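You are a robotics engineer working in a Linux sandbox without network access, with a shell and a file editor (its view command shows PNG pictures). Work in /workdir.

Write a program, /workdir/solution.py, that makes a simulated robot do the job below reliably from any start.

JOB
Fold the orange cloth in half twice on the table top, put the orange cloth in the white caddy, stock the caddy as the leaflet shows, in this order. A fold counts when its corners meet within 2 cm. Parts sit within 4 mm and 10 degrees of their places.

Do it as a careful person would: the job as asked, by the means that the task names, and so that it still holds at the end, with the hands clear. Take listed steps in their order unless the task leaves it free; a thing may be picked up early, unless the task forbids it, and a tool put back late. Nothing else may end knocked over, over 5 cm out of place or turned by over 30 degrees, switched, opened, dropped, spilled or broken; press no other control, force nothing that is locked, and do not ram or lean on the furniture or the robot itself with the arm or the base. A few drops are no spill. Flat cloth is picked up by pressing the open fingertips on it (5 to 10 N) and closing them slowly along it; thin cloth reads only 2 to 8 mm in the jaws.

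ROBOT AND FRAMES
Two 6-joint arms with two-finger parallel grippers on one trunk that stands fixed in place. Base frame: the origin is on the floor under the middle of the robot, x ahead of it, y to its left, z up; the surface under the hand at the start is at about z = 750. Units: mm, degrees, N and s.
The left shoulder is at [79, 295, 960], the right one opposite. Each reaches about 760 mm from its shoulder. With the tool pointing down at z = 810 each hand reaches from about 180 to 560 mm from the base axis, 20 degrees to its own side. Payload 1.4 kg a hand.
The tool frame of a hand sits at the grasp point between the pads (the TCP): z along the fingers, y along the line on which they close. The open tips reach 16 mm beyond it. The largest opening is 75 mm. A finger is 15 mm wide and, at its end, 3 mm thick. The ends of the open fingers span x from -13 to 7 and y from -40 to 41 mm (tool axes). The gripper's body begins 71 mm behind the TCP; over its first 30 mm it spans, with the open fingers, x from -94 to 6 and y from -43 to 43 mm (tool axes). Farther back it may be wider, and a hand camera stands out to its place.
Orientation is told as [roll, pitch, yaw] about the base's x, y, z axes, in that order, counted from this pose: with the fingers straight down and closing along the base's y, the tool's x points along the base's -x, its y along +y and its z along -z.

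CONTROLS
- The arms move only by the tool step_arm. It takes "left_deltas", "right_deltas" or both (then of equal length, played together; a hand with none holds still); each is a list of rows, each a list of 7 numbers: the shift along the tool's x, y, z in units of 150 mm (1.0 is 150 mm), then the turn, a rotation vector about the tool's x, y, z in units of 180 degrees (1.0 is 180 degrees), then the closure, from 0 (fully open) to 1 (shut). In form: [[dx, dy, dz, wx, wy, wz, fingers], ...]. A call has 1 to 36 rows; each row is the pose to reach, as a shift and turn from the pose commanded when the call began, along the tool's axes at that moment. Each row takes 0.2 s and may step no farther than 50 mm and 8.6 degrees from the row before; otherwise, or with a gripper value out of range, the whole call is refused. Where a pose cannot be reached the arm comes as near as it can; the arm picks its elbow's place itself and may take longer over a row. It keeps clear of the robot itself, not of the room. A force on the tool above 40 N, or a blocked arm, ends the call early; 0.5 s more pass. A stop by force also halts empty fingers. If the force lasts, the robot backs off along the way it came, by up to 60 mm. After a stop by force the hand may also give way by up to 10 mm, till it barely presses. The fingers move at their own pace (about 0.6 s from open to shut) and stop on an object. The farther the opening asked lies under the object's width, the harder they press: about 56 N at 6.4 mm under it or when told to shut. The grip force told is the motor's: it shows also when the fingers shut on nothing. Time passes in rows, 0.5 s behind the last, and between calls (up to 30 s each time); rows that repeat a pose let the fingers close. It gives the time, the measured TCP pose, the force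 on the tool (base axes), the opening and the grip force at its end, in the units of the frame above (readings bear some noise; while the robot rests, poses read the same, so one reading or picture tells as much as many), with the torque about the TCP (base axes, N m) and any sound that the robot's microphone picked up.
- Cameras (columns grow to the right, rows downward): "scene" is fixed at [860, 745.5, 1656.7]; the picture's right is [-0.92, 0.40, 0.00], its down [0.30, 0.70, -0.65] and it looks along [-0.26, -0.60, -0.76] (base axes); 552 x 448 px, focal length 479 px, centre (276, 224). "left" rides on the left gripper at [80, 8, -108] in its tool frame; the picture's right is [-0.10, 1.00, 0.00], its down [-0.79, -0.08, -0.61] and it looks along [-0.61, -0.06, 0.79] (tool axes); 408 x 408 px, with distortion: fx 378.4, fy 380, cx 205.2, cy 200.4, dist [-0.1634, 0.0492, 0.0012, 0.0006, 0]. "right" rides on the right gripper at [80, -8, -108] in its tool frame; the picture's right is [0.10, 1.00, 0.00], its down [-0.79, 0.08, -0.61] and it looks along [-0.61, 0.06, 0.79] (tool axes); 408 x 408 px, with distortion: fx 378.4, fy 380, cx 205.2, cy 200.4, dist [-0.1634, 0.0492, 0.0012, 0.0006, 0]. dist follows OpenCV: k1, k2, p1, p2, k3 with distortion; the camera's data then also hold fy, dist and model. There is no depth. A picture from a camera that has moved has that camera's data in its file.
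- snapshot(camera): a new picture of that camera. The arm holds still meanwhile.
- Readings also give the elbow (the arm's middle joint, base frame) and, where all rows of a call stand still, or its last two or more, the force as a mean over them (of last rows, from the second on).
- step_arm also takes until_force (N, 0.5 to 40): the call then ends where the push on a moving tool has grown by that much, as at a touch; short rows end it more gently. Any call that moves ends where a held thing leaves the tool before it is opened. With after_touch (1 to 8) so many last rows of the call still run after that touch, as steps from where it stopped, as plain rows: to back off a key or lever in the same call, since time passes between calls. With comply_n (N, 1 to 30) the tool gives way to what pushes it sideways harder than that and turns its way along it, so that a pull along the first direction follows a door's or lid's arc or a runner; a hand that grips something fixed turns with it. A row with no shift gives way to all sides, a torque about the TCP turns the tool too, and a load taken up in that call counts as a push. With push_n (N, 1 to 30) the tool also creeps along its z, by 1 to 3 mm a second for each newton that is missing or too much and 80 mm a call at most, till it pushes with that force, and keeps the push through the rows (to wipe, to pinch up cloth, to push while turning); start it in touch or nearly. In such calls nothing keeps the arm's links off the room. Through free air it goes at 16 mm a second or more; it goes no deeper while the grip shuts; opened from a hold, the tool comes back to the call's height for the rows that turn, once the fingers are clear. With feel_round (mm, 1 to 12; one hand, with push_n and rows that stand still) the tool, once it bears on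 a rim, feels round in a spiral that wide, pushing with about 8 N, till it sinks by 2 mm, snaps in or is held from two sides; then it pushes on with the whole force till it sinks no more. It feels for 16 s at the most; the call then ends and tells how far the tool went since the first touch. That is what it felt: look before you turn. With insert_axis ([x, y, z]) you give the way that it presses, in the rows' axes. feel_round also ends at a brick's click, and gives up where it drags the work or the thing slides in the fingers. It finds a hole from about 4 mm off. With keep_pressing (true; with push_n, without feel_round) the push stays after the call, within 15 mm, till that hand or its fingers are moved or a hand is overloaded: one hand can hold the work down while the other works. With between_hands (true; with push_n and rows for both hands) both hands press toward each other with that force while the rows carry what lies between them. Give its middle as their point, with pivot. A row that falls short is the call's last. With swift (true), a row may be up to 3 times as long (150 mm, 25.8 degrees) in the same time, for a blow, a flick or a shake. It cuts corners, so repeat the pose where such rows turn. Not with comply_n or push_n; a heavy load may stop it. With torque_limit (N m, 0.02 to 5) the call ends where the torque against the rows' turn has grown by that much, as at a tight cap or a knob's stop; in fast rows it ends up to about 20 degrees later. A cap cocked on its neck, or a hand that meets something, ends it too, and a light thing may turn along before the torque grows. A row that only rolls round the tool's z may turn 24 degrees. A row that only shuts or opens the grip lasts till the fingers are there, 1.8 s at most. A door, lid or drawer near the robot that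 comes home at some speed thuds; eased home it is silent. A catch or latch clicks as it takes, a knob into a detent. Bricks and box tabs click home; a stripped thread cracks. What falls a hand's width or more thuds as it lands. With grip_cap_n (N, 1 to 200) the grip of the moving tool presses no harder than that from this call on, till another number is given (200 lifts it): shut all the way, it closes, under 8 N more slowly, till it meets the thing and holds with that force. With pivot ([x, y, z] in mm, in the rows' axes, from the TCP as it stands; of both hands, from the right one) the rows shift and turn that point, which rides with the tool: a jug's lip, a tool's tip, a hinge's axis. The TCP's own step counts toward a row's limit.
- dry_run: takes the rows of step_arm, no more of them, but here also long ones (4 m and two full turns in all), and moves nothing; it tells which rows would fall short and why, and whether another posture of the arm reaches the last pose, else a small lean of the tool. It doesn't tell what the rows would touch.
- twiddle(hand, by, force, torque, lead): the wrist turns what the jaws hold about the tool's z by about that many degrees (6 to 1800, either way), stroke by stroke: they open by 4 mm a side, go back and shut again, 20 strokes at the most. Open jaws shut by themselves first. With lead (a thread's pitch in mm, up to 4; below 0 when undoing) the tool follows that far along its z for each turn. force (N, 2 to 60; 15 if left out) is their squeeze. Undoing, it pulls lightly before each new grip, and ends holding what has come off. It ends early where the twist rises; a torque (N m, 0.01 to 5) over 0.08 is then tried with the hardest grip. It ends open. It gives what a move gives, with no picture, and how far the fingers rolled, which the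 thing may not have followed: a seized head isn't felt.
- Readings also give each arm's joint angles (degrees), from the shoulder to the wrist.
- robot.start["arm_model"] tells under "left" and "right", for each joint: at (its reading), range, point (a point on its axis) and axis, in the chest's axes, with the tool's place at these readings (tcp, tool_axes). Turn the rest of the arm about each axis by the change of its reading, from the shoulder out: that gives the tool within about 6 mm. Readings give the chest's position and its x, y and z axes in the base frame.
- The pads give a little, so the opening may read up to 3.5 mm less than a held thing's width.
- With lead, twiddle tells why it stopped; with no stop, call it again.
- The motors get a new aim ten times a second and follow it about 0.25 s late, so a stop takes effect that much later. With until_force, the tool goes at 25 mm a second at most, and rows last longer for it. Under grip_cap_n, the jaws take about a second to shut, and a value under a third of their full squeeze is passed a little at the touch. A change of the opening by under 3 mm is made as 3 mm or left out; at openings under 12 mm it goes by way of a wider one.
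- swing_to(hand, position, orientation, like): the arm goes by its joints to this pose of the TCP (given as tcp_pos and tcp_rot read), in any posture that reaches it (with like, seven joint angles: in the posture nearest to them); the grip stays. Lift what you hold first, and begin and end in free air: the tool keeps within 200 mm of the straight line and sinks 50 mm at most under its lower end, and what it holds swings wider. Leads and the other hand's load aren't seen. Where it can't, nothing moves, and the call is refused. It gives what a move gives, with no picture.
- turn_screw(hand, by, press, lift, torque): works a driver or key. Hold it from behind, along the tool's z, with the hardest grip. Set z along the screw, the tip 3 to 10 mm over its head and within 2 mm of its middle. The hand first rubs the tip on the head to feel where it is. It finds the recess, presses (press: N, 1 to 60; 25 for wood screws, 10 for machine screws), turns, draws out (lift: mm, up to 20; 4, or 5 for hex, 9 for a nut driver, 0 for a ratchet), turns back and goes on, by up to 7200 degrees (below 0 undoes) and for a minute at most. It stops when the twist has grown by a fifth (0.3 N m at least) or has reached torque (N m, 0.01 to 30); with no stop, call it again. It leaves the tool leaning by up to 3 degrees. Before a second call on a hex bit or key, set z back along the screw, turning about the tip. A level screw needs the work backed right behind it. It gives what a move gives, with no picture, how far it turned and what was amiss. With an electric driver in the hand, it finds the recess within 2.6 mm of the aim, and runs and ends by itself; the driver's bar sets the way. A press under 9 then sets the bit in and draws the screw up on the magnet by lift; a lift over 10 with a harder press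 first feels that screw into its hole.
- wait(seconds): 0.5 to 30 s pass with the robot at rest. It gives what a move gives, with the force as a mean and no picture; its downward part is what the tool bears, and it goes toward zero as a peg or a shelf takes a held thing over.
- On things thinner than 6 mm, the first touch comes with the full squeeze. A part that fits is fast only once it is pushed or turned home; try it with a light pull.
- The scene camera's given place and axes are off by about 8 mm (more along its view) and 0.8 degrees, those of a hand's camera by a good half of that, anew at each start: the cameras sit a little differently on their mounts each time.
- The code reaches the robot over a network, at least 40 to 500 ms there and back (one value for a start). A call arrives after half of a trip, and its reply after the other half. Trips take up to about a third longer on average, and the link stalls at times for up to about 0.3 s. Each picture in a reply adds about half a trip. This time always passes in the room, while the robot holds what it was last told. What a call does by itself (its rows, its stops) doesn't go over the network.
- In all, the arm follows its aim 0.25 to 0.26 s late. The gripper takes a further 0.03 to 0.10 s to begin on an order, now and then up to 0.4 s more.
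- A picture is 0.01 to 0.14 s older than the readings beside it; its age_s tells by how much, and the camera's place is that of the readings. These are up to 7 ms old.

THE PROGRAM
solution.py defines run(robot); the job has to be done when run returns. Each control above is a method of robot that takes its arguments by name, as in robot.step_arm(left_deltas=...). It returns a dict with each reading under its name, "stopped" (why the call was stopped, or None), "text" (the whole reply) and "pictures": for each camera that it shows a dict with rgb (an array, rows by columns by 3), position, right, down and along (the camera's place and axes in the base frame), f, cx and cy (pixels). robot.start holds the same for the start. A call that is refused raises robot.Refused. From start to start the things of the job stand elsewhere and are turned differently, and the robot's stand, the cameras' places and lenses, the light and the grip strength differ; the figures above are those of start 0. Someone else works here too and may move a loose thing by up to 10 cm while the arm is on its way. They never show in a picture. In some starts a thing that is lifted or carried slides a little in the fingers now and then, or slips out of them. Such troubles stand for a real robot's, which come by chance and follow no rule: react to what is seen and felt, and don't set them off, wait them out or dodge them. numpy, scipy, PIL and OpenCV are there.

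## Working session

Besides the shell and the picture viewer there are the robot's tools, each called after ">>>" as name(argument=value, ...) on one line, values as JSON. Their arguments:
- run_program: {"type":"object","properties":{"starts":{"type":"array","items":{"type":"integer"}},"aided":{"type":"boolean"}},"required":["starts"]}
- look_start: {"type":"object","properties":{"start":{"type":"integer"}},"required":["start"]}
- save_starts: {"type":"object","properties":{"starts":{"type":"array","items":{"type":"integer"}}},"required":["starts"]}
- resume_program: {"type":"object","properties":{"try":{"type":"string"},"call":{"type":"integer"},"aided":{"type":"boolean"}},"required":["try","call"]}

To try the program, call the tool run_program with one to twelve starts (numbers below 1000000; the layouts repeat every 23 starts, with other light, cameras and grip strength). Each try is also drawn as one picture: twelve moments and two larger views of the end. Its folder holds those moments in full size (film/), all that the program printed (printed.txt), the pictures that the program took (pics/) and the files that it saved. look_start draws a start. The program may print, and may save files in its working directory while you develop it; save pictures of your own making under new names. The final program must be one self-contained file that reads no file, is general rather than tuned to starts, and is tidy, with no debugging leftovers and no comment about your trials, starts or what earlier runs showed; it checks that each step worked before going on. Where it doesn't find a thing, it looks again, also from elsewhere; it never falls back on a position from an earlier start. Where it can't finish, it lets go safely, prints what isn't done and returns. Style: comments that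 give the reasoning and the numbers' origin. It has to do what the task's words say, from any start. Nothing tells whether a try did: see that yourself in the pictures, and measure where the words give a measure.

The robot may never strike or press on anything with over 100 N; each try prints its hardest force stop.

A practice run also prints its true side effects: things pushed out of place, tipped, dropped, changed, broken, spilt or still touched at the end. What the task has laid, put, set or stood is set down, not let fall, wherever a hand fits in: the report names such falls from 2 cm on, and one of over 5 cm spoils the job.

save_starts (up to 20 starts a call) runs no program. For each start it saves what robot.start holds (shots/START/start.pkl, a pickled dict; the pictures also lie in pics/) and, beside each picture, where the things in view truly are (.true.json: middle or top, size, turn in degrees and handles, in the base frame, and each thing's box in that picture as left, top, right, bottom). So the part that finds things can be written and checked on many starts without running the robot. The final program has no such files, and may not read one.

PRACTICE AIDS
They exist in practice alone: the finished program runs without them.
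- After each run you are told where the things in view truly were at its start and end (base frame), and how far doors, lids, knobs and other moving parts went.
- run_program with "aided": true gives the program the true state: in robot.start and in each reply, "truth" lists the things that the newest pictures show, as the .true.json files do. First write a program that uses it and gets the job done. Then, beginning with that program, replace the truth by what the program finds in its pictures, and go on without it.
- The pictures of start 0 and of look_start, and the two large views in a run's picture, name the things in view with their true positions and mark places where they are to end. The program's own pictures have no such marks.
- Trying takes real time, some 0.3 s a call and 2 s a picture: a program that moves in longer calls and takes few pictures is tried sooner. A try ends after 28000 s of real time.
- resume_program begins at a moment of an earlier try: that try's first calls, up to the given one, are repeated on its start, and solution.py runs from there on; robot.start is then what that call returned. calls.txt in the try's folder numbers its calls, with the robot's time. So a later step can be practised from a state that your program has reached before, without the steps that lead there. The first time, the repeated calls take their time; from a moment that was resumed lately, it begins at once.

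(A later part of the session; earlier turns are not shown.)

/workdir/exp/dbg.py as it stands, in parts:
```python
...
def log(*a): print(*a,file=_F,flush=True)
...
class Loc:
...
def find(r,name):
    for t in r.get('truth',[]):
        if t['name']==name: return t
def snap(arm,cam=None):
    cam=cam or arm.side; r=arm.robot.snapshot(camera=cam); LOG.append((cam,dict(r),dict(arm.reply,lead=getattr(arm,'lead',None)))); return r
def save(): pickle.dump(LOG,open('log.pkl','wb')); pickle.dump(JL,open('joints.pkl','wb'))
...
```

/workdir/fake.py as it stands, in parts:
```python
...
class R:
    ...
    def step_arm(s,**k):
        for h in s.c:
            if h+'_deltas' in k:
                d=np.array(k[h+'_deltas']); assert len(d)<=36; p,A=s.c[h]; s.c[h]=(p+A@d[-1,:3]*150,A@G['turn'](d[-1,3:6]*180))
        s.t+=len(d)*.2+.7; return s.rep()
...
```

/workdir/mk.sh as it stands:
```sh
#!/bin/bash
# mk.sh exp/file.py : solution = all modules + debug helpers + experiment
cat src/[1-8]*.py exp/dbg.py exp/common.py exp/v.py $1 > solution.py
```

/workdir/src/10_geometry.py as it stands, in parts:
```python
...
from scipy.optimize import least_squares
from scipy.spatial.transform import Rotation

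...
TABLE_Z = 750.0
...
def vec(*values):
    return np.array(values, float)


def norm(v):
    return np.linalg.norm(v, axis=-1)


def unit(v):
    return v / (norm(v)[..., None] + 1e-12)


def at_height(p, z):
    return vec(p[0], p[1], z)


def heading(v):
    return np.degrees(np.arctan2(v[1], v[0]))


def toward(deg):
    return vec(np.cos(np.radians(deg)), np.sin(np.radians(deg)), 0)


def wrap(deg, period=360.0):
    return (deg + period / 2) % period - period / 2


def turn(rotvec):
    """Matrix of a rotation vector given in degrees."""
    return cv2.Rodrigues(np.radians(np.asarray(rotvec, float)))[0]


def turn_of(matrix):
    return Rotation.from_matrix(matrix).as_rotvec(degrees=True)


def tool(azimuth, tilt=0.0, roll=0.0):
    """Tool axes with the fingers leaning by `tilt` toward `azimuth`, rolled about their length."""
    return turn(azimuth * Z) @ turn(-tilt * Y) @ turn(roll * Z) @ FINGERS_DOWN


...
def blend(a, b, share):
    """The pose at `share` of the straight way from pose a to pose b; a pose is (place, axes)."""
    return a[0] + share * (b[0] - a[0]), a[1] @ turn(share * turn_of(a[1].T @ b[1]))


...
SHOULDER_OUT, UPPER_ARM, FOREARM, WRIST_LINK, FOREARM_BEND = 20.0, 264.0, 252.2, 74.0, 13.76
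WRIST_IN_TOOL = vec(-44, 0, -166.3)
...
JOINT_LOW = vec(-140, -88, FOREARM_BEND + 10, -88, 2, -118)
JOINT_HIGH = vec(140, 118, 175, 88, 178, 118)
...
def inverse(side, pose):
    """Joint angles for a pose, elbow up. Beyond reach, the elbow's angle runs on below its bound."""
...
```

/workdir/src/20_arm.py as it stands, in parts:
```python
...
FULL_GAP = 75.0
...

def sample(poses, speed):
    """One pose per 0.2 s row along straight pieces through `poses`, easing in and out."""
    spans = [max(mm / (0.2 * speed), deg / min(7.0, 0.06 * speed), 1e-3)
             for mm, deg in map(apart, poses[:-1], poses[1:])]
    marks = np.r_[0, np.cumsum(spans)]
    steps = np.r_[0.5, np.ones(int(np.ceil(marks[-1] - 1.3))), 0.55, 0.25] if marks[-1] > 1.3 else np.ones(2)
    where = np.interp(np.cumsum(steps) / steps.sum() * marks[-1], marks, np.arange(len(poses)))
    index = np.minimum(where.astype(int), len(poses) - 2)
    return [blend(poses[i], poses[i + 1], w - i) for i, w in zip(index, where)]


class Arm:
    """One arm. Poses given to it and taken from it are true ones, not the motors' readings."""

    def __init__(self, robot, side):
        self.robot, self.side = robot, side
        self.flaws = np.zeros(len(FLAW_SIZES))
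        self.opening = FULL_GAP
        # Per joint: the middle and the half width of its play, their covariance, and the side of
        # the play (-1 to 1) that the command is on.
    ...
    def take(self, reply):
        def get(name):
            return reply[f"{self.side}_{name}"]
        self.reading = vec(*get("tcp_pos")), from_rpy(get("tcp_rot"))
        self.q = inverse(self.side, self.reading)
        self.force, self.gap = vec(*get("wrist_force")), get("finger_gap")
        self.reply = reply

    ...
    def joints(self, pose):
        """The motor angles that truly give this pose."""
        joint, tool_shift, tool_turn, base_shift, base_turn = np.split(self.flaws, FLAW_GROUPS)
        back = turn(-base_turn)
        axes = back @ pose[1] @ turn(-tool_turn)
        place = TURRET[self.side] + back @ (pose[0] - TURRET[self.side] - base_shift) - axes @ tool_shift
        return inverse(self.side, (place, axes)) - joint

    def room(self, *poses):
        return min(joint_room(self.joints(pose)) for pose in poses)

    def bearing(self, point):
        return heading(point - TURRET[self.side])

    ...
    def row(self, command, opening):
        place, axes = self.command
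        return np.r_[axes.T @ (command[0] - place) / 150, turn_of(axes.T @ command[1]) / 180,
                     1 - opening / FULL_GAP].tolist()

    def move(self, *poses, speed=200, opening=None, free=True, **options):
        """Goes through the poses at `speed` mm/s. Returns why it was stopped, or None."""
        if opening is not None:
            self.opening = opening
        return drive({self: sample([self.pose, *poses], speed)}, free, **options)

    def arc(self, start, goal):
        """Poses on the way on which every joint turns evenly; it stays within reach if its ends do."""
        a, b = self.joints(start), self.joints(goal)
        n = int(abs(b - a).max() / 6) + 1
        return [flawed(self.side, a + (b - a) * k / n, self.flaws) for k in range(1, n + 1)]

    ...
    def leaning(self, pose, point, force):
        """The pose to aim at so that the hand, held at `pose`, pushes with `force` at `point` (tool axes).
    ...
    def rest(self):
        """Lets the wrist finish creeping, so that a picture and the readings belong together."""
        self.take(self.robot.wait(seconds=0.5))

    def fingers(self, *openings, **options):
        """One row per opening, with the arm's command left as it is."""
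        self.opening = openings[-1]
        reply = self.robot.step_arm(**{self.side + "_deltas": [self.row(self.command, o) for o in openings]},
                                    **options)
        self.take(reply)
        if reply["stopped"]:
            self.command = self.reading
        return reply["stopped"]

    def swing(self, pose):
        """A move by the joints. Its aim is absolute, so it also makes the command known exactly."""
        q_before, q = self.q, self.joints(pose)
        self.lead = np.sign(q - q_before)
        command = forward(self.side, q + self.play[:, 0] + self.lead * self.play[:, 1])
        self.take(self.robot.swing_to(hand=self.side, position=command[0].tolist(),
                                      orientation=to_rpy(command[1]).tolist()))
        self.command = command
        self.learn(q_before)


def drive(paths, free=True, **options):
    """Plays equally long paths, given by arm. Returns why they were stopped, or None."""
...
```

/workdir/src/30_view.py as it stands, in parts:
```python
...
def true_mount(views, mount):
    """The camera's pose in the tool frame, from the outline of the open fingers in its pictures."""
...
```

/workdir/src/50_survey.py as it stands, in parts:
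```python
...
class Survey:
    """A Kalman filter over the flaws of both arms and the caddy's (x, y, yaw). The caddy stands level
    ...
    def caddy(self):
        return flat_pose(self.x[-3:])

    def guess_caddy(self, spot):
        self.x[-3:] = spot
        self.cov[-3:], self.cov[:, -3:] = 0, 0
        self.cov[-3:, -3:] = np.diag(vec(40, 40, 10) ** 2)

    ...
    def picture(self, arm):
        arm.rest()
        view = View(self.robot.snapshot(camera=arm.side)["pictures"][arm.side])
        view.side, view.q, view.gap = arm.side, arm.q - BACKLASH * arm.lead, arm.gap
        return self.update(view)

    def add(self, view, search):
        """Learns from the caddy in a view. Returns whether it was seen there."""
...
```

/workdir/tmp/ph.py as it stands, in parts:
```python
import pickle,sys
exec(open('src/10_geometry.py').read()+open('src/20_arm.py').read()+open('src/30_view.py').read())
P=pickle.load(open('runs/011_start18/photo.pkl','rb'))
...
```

View /workdir/tmp/a.png

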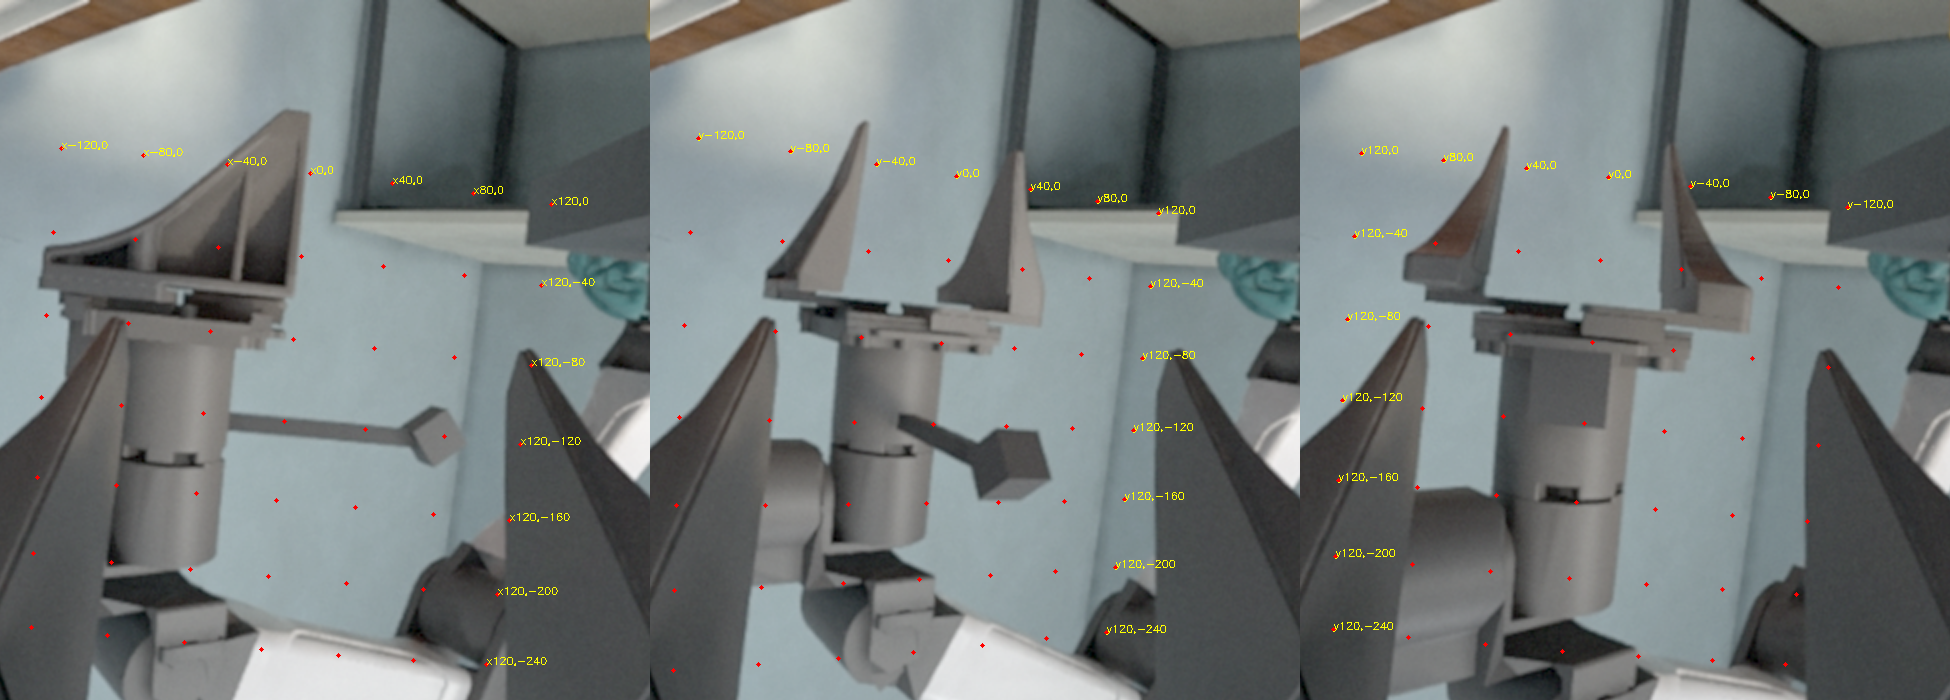

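```bash
cd /workdir
python3 - <<'E'
import re
s=open('src/20_arm.py').read()
old=s[s.index('def sample(poses, speed):'):s.index('class Arm:')]
new='''def sample(ways, speed):
    """One pose per 0.2 s row along straight pieces through equally many poses per way, easing in and out."""
    spans = np.max([[max(mm / (0.2 * speed), deg / np.clip(0.06 * speed, 3, 7), 1e-3)
                     for mm, deg in map(apart, way[:-1], way[1:])] for way in ways], 0)
    marks = np.r_[0, np.cumsum(spans)]
    steps = np.r_[0.5, np.ones(int(np.ceil(marks[-1] - 1.3))), 0.55, 0.25] if marks[-1] > 1.3 else np.ones(2)
    where = np.interp(np.cumsum(steps) / steps.sum() * marks[-1], marks, np.arange(len(marks)))
    index = np.minimum(where.astype(int), len(marks) - 2)
    return [[blend(way[i], way[i + 1], w - i) for i, w in zip(index, where)] for way in ways]


'''
s=s.replace(old,new)
s=s.replace("return drive({self: sample([self.pose, *poses], speed)}, free, **options)","return glide({self: poses}, speed, free, **options)")
old=s[s.index('    def fingers(self'):s.index('    def swing(')]
s=s.replace(old,'')
s+='''

def glide(ways, speed, free=True, **options):
    """Takes each arm through its poses, all in step."""
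    return drive(dict(zip(ways, sample([[arm.pose, *way] for arm, way in ways.items()], speed))), free, **options)


def grip(openings, **options):
    """Plays a row for each opening, given by arm, and leaves the arms' commands as they are."""
    deltas = {arm.side + "_deltas": [arm.row(arm.command, o) for o in rows] for arm, rows in openings.items()}
    reply = next(iter(openings)).robot.step_arm(**deltas, **options)
    for arm, rows in openings.items():
        arm.take(reply)
        arm.opening = rows[-1]
        if reply["stopped"]:
            arm.command, arm.opening = arm.reading, np.clip(arm.gap, 0, FULL_GAP)
    return reply["stopped"]
'''
open('src/20_arm.py','w').write(s)
E
cat > src/25_shape.py <<'E'


# ------------------------------------------------------------------ keeping clear

# The hand as balls (x, y, z, radius) in tool axes, after pictures of it. For a finger, y counts
# outward from its pad.
FINGER_BALLS = np.array([(x, out, z, r) for z, out, r, xs in (
    (13, 1.5, 3, (-2, 4)), (0, 2, 4, (-13, -4, 4)), (-15, 3, 5, (-22, -9, 4)), (-32, 5, 7, (-32, -14, 4)),
    (-50, 9, 10, (-55, -35, -15, 3)), (-61, 12, 12, (-92, -72, -50, -25, 0))) for x in xs], float)
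BODY_BALLS = np.array([*[(x, y, -78, 16) for x in (-80, -44, -8) for y in (-30, 0, 30)],
                       *[(-44, 0, z, 31) for z in (-105, -135, -165, -185)], (-82, 0, -100, 25),
                       *[(x, 0, -108, 8) for x in (0, 20, 40, 60)], (80, 0, -108, 24)], float)
TIP_BALLS = 10    # so many of the first balls are the fingers' ends
FINGERTIPS = vec(2, 0, 16)


def body(side, pose, gap):
    """The hand and its forearm as balls in the base frame."""
    finger = FINGER_BALLS + vec(0, gap / 2, 0, 0)
    hand = np.vstack([np.stack([finger, finger * vec(1, -1, 1, 1)], 1).reshape(-1, 4), BODY_BALLS])
    q = inverse(side, pose)
    pitch = np.radians([q[1:4].sum(), q[1] + q[2] - FOREARM_BEND])
    last_link, forearm = np.outer(np.sin(pitch), toward(q[0])) + np.outer(np.cos(pitch), Z)
    wrist = pose[0] + pose[1] @ WRIST_IN_TOOL
    arm = [wrist - WRIST_LINK * last_link * 0.6, *(wrist - WRIST_LINK * last_link - np.outer(np.arange(0, 260, 50), forearm))]
    return np.vstack([np.c_[pose[0] + hand[:, :3] @ pose[1].T, hand[:, 3]], np.c_[arm, np.full(len(arm), 40)]])


def clearance(balls, others):
    """For each ball, the air between it and the nearest of the others."""
    return (cdist(balls[:, :3], others[:, :3]) - others[:, 3]).min(1) - balls[:, 3]


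def placed(point, axes, anchor=FINGERTIPS):
    """The pose with these axes that brings `anchor` (tool axes) to `point`."""
    return point - axes @ anchor, axes


def contrive(wishes, things, anchor=FINGERTIPS, firmness=(1, 1, 1), like=None):
    """Turns each hand as little as need be, about its anchor, so that it is within reach and clear of the
    table, of `things` (balls) and of the other hand. A wish is (point, axes, opening) by arm; firmness
    tells how unwelcome a turn about each of the tool's axes is. Returns the poses by arm and a cost."""
    def poses(x):
        return {arm: placed(point, axes @ turn(change), anchor)
                for (arm, (point, axes, _)), change in zip(wishes.items(), x.reshape(-1, 3))}

    def misses(x):
        out, bodies = [(x.reshape(-1, 3) * firmness).ravel() / 30], []
        for arm, pose in poses(x).items():
            q, balls = arm.joints(pose), body(arm.side, pose, wishes[arm][2])
            out += [np.maximum(6 - np.minimum(q - JOINT_LOW, JOINT_HIGH - q), 0),
                    np.maximum(TABLE_Z + 6 - balls[TIP_BALLS:, 2] + balls[TIP_BALLS:, 3], 0) / 2]
            if len(things):
                out.append(np.maximum(12 - clearance(balls, things), 0) / 4)
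            bodies.append(balls)
        if len(bodies) == 2:
            out.append(np.maximum(35 - clearance(*bodies), 0) / 4)
        return np.concatenate(out)

    start = np.concatenate([turn_of(wish[1].T @ like[arm][1]) if like else np.zeros(3) for arm, wish in wishes.items()])
    fit = least_squares(lambda step: misses(start + step), 0 * start, x_scale=10, ftol=1e-3, max_nfev=30)
    return poses(start + fit.x), 2 * fit.cost
E
sed -i 's/^from scipy.spatial.transform/from scipy.spatial.distance import cdist\nfrom scipy.spatial.transform/' src/10_geometry.py
cat > exp/common.py <<'E'
TIP=FINGERTIPS
def tip(a): return a.pose[0]+a.pose[1]@TIP
HOME={s:(vec(230,470*k,1000),tool(20*k,20)) for s,k in(('left',1),('right',-1))}
SIGHT=unit(vec(-.42,0,.907))
def looks(a,target,dist,tilt=0,da=0,roll=0,low=880):
    best=None
    for t in np.arange(-20,66,5.):
        for d in dist*np.array([1,1.15,1.3,1.5,1.8,2.1]):
            R=tool(a.bearing(target)+da,t,roll); p=target-R@(SIGHT*d+vec(80,0,-108))
            cost=abs(t-tilt)+(d/dist-1)*40
            if (best is None or cost<best[0]) and p[2]>low and a.room((p,R))>5: best=(cost,(p,R))
    return best and best[1]
def trav(a,p,**k): return a.move(*a.arc(a.pose,p),**k)
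class Exp:
    def __init__(s,robot):
        s.robot=robot; S=s.S=Survey(robot); s.A=S.arms; s.L,s.R=S.arms['left'],S.arms['right']; s.T=Loc(robot); log(os.getcwd())
        S.guess_caddy(vec(*s.T.o[:2],s.T.yaw))
        c=find(robot.start,'orange cloth'); s.key=tuple(int(x) for x in c['centre'][:2])
        C0=s.T.inv(c['own_corners']); d=C0-C0.mean(0); s.idx=[int(np.argmax(d[:,0]*a+d[:,1]*b)) for a,b in((-1,-1),(1,-1),(1,1),(-1,1))]
        for k,a in s.A.items(): a.swing(HOME[k])
        for k,a in s.A.items():
            V=[]
            for dist,tilt,da,roll in((330,10,-15,25),(330,30,20,-30),(300,20,0,30)):
                p=looks(a,s.W(40,30,760),dist,tilt,da,roll,900)
                if p is None: continue
                trav(a,p); V.append(S.picture(a))
            S.mounts[k]=true_mount(V,S.mounts[k]); log('cal',k,[(S.add(v,48),round(S.surprise)) for v in V]); trav(a,HOME[k])
        log('caddy',S.x[-3:]-np.r_[s.T.o[:2],s.T.yaw]); s.ex,s.ey=S.caddy[1].T[:2]
        s.things=np.array([(*s.W(*s.T.inv([*t['centre'][:2],0])[:2],z),24) for t in robot.start['truth'] if 'centre' in t and 'bottle' in t['name'] for z in(770,800,830,850)]).reshape(-1,4) if 0 else np.array([(*s.W(x,y,z),22) for x in(465,) for y in(-110,-70,-30,10) for z in(770,800,830,850)])
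    def W(s,x,y,z): c=s.S.caddy; return at_height(c[0]+c[1]@vec(x,y,0),z)
    def inv(s,p): c=s.S.caddy; return (p-at_height(c[0],0))@c[1]
    def state(s,tag,a=None):
        r=snap(a or s.L,'scene'); c=find(r,'orange cloth')
        if c is None: c=find(snap(a or s.L),'orange cloth')
        C=s.T.inv(c['own_corners'])[s.idx]
        t=(tag,C.round().astype(int).tolist(),c['top_z'],c['lies_open'],[round(norm(C[i]-C[j])) for i,j in((0,3),(1,2),(0,1),(2,3),(0,2),(1,3))]); log(*t)
        if tag[0]=='F': print(tag,*t[2:])
        return [s.W(*c[:2],750) for c in C]
    def facing(s,a,p,closing):
        az=heading(closing)+90; return tool(az if abs(wrap(az-a.bearing(p)))<90 else az+180)
    def way(s,G,pts,speed,gap=5,firm=(1,1,1)):
        """G: arm->axes, pts: list of {arm:point}"""
        like={a:a.pose for a in G}; P={a:[] for a in G}
        for pt in pts:
            like,c=contrive({a:(pt[a],G[a],gap) for a in G},s.things,firmness=firm,like=like)
            log(' way',round(c,1),[(turn_of(G[a].T@like[a][1]).round(),round(a.room(like[a]))) for a in G])
            for a in G: P[a].append(like[a])
        return glide(P,speed,False)
    def pinch(s,W,gap,N=10,z=751.5,step=4):
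        """W: arm->(point,axes)"""
        P,c=contrive({a:(at_height(p,z),R,gap) for a,(p,R) in W.items()},s.things,firmness=(12,.6,1.5)); log('pinch',c,[turn_of(W[a][1].T@P[a][1]) for a in W])
        G={a:P[a][1] for a in W}
        up=contrive({a:(at_height(p,885),G[a],gap) for a,(p,R) in W.items()},s.things)[0]
        for a in W: trav(a,up[a],opening=gap)
        s.way(G,[{a:at_height(W[a][0],z+h) for a in W} for h in(80,35)],120,gap)
        glide({a:[placed(at_height(W[a][0],z+10),G[a])] for a in W},40); f0={a:a.force for a in W}
        glide({a:[P[a],a.leaning(P[a],TIP,-7*Z)] for a in W},30,False)
        for a in W: log('touch',a.force-f0[a],s.inv(tip(a))-s.inv(at_height(W[a][0],z)))
        def press(): glide({a:[a.leaning((at_height(P[a][0],a.pose[0][2]),G[a]),TIP,-N*Z)] for a in W},60,False)
        press()
        for a in W: log('press',a.force-f0[a],s.inv(tip(a))-s.inv(at_height(W[a][0],z))); snap(a)
        for k in range(4):
            st=grip({a:[*np.linspace(a.opening,min(10,a.opening),int(max(b.opening for b in W)/step)-1)[1:],0,0] for a in W})
            log('shut',[(a.gap,a.force[2],s.inv(tip(a))-s.inv(at_height(W[a][0],z))) for a in W],(st or '')[:60])
            if not st: break
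            press()
        print('gaps',[a.gap for a in W],end=' ')
        return G
    def view(s,a,tg,d=330):
        trav(a,looks(a,tg,d,-10),opening=75); a.rest(); snap(a)
E
cat > exp/e8.py <<'E'
def run(robot):
  try:
    E=Exp(robot); W=E.W; L,Rt=E.L,E.R; v1,g1,v2,g2=VAR[E.key]; print(VAR[E.key]); ex,ey=E.ex,E.ey
    NL,NR,FR,FL=E.state('start'); u=unit(NR-NL); v=np.cross(Z,u); P={}
    for a,c,sg in((L,NL,1),(Rt,NR,-1)):
        p=c+u*sg*15+v*(g1/2+6); p=p+v*max(0,-146+g1/2-E.inv(p)[1]); P[a]=p; log('inset',(p-c)@v)
    G=E.pinch({a:(p,E.facing(a,p,v)) for a,p in P.items()},g1)
    mid=E.inv((P[L]+P[Rt])/2); half=norm(P[L]-P[Rt])/2; free=243-g1-6
    def go(prof,speed): return E.way(G,[{a:W(mid[0]+sg*(half-sq),y,750+z) for a,sg in((L,-1),(Rt,1))} for y,z,sq in prof],speed)
    if v1=='S':
        go([(mid[1]-5,30,1),(-185,120,2),(-190,free+20,2),(-190,150,2)],100); E.state('hang')
        go([(-130,135,2),(-60,110,2),(-5,85,2),(free-180,65,2)],80); C=E.state('hem'); [snap(a) for a in G]
        y0=E.inv((C[2]+C[3])/2)[1]; r=free-122
        go([(y0+120,r,2),(y0+85,r*.8,2),(y0+50,r*.4,2),(y0+g1/2+8,10,2)],70)
    else:
        go([(mid[1]-5,25,1),(mid[1]-90,30,2)],80); C=E.state('pulled'); y0=E.inv((C[2]+C[3])/2)[1]; r=free-122; c=y0-120
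        go([(c-r*.8,r*.65,2),(c-r*.3,r,4),(c+r*.3,r,8),(c+r*.8,r*.6,12),(y0-g1/2-6,14,14)],70)
    E.state('laid'); [snap(a) for a in G]
    grip({a:[g1/2,g1,g1] for a in G}); E.way(G,[{a:tip(a)+Z*z for a in G} for z in(40,125)],80,g1)
    trav(Rt,HOME['right']); NL,NR,FR,FL=E.state('F1'); a=L; E.view(a,W(285,-70,750))
    l,r=(NL+FL)/2,(NR+FR)/2; u=unit(r-l); v=np.cross(Z,u); inn=v*(56 if v1=='S' else -56); n=norm(r-l)
    p=(l+r)/2+inn-u*15 if v2=='H' else l+inn+u*(g2/2+7)
    G=E.pinch({a:(p,E.facing(a,p,u))},g2,11,754,5); o=l+inn
    def go(prof,speed): return E.way(G,[{a:o+u*s+Z*z} for s,z in prof],speed,8)
    free=n-g2-7; r=free-n/2
    if v2=='H':
        go([(n/2-15,30),(n/2-15,125),(45,125)],100); E.state('hang'); go([(55,100),(100,82),(145,55),(185,22),(205,12)],80)
    elif v2=='S':
        go([(g2/2+7,30),(20,120),(0,free+25),(-15,free+10)],100); E.state('hang'); go([(15,free-10),(80,free-45),(150,free-90),(205,55)],80)
        C=E.state('hem'); snap(a); s0=((C[1]+C[2])/2-o)@u
        go([(s0+125,r+8),(s0+95,r),(s0+65,r*.6),(s0+g2/2+9,16)],60)
    else:
        go([(g2/2+15,25),(n/2-r*.7,r*.8),(n/2,r+5),(n/2+r*.7,r*.85),(n-g2/2-15,22)],60)
    E.state('laid'); snap(a)
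    grip({a:[g2/3,g2*.66,g2,g2] if v2!='H' else [30,30]}); E.way(G,[{a:tip(a)+Z*z} for z in(40,115)],80,g2); C=E.state('F2'); E.view(a,np.mean(C,0),280)
  finally: save()
E
cat > exp/v.py <<'E'
VAR={(488,83):('S',40,'S',60),(500,116):('C',40,'C',60),(522,104):('S',32,'H',65),(502,29):('C',32,'S',50),(517,28):('S',40,'C',50),(499,-45):('C',40,'H',65),(474,5):('S',36,'S',70),(515,10):('C',36,'S',60)}
E
./mk.sh exp/e8.py; cat fake.py | head -50; for s in 0 19; do time python3 fake.py $s | tail -3; done; grep -E 'way|pinch' log.txt tmp/log.txt 2>/dev/null | cut -c1-150 | head -40
```

```text
# kinematic stand-in for the robot, to catch plain bugs before a run
import pickle,sys,json,os,numpy as np
os.makedirs('/workdir/tmp/fk',exist_ok=True); os.chdir('/workdir/tmp/fk')
G={}; exec(open('/workdir/solution.py').read(),G)
class R:
    class Refused(Exception): pass
    def __init__(s,n):
        s.start=pickle.load(open(f'/workdir/shots/{n}/start.pkl','rb')); s.start['truth']=json.load(open(f'/workdir/shots/{n}/pics/000_scene.true.json'))['things']
        s.c={h:(np.array(s.start[h+'_tcp_pos']),G['from_rpy'](s.start[h+'_tcp_rot'])) for h in('left','right')}; s.t=0
    def rep(s):
        r=dict(s.start); r['stopped']=None; r['text']=''; r['time_s']=round(s.t,1)
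        for h,(p,A) in s.c.items(): r[h+'_tcp_pos']=p.tolist(); r[h+'_tcp_rot']=G['to_rpy'](A).tolist()
        return r
    def step_arm(s,**k):
        for h in s.c:
            if h+'_deltas' in k:
                d=np.array(k[h+'_deltas']); assert len(d)<=36; p,A=s.c[h]; s.c[h]=(p+A@d[-1,:3]*150,A@G['turn'](d[-1,3:6]*180))
        s.t+=len(d)*.2+.7; return s.rep()
    def swing_to(s,hand,position,orientation): s.c[hand]=(np.array(position),G['from_rpy'](orientation)); s.t+=2.5; return s.rep()
    def snapshot(s,camera): return s.rep()
    def wait(s,seconds): return s.rep()
G["Survey"].add=lambda s,v,k:setattr(s,"surprise",0)
for n in sys.argv[1:]: r=R(int(n)); G['run'](r); print('time',r.t)
gaps [75.0, 75.0] F1 776.0 0.97 [242, 246, 248, 216, 338, 334]
gaps [75.0] F2 776.0 0.97 [242, 246, 248, 216, 338, 334]
time 110.00000000000003
gaps [75.0, 75.0] F1 776.0 0.98 [243, 247, 248, 216, 339, 335]
gaps [75.0] F2 776.0 0.98 [243, 247, 248, 216, 339, 335]
time 92.60000000000002
real	0m4.413s
user	0m3.328s
sys	0m0.412s

real	0m2.480s
user	0m2.370s
sys	0m0.247s
```

```bash
cd /workdir; for s in 0 2 12 1 9 19 18 8; do python3 fake.py $s >/dev/null; echo $s $(grep -E 'pinch' tmp/fk/log.txt | sed 's/array//g') $(grep way tmp/fk/log.txt | awk '{print $2}' | tr '\n' ' '); done;  grep -E 'way|pinch' tmp/fk/log.txt | sed 's/array//g'| cut -c1-150 | head -12
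```

```text
0 pinch 1.4599616973741147 [([0. , 7.2, 0.1]), ([ 0.8, 1.1, 21.9])] pinch 0.1308887476206014 [([ -0. , -18.1, 0.1])] 0.0 0.0 0.0 0.0 0.7 0.2 0.0 0.1 0.3 0.4 4.6 3.2 2.2 1.7 1.7 2.1 0.0 0.0 0.0 0.1 0.2 0.3 0.1 0.0 0.0 0.0 0.0 0.0 9.9 228.8 11.5 0.0
2 pinch 1.2679294227927356 [([0. , 0.5, 0. ]), ([ 0.5, -17.8, 20.7])] pinch 0.0 [([0., 0., 0.])] 0.0 0.0 0.0 0.0 0.0 0.0 0.2 0.6 1.1 1.0 1.1 0.0 0.0 0.0 0.0 0.0 0.0 0.0 0.0 0.0
12 pinch 2.56879429840048 [([-0. , 3.5, -0. ]), ([ 0.6, -3.9, 31.2])] pinch 0.12122250006903248 [([ -0. , -17.4, 0.1])] 0.0 0.0 0.0 0.1 0.5 0.2 0.1 0.2 0.5 0.6 5.9 3.9 2.7 1.9 2.0 2.5 0.0 0.0 0.0 0.1 0.1 0.1 0.0 0.0 0.0 0.0 0.0 0.0
1 pinch 0.5874846679782811 [([ 0.3, 12.9, -0.3]), ([ 0. , 10.5, 13.4])] pinch 0.0016280107910873884 [([ 0. , -2. , 0.2])] 0.0 0.0 0.0 0.0 0.1 0.3 0.8 1.2 1.6 1.8 2.3 0.0 0.0 0.0 0.1 0.3 0.3 0.1 0.0 0.0 0.0 0.0 1.8 165.5 548.6 429.5 0.0
9 pinch 1.7325566989551549 [([ 0.7, 7.4, -8.2]), ([ 0.2, 2.2, 24.1])] 0.0 0.0 0.0 0.0 0.3 0.0 0.0 0.2 0.5 0.7 390.9 5.3 3.4 2.7
19 pinch 1.1085865919501963 [([ 0. , 2.8, -0. ]), ([ 0.6, -11.8, 19.7])] pinch 0.014140371409629393 [([ 0. , -4.9, 1.4])] 0.0 0.0 0.0 0.0 0.1 0.3 0.6 1.0 1.7 1.7 2.0 0.0 0.0 0.0 0.0 0.1 0.0 0.0 0.0 0.0 0.0 0.0 0.0
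18 pinch 0.22123919561416397 [([-0. , 17.4, -0.1]), ([ 0. , 15.6, 0.7])] pinch 0.17133606230224133 [([ -0. , -20.7, 0. ])] 0.0 0.0 0.0 0.1 0.7 0.2 0.1 0.2 0.5 0.7 6.2 4.0 2.8 2.1 2.1 2.5 0.0 0.0 0.0 0.0 0.2 0.2 0.1 0.0 0.0 0.0 0.2 32.8 302.8 595.1 127.1 0.1
8 pinch 10.23468249296777 [([ 2.6, 14.2, -5.5]), ([ -1.7, 11.6, -11.4])] pinch 0.017399937829648892 [([ 0. , -5.5, 1.5])] 0.0 0.0 0.0 0.0 0.1 0.4 0.9 1.3 1.9 2.1 2.5 0.0 0.0 0.0 0.1 0.3 0.3 0.1 0.0 0.0 0.0 0.0 3.3 207.7 568.1 169.8 0.0
pinch 10.23468249296777 [([ 2.6, 14.2, -5.5]), ([ -1.7,  11.6, -11.4])]
 way 0.0 [(([ 3., -0., -1.]), 6), (([ 1., -5., -0.]), 6)]
 way 0.0 [(([ 1.,  0., -0.]), 6), (([ 1., -2., -0.]), 6)]
 way 0.0 [(([-0.,  1., -0.]), 7), (([ 1., -1.,  0.]), 6)]
 way 0.0 [(([-0.,  2., -0.]), 25), (([-1., -3., -0.]), 6)]
 way 0.1 [(([ 9.,  3., -2.]), 6), (([-0., -4., -0.]), 6)]
 way 0.4 [(([17.,  3., -4.]), 6), (([-0., -7.,  0.]), 6)]
 way 0.9 [(([26.,  3., -4.]), 6), (([ -1., -10.,   1.]), 6)]
 way 1.3 [(([32.,  3., -5.]), 6), (([ -3., -13.,  -2.]), 6)]
 way 1.9 [(([37.,  1., -6.]), 6), (([ -1., -17.,  -3.]), 19)]
 way 2.1 [(([39.,  5., -7.]), 6), (([ -1., -17.,  -3.]), 7)]
 way 2.5 [(([41.,  4., -8.]), 6), (([  4., -22.,  -3.]), 9)]Traceback (most recent call last):
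  File "/workdir/fake.py", line 23, in <module>
    for n in sys.argv[1:]: r=R(int(n)); G['run'](r); print('time',r.t)
                                        ~~~~~~~~^^^
  File "<string>", line 831, in run
  File "<string>", line 826, in go
  File "<string>", line 794, in way
  File "<string>", line 307, in glide
  File "<string>", line 727, in drive
  File "<string>", line 276, in drive
  File "<string>", line 201, in commands
Trouble: the left arm cannot reach [747. -51. 828.]
Traceback (most recent call last):
  File "/workdir/fake.py", line 23, in <module>
    for n in sys.argv[1:]: r=R(int(n)); G['run'](r); print('time',r.t)
                                        ~~~~~~~~^^^
  File "<string>", line 852, in run
  File "<string>", line 794, in way
  File "<string>", line 307, in glide
  File "<string>", line 727, in drive
  File "<string>", line 276, in drive
  File "<string>", line 201, in commands
Trouble: the left arm cannot reach [ 395. -156.  788.]
```

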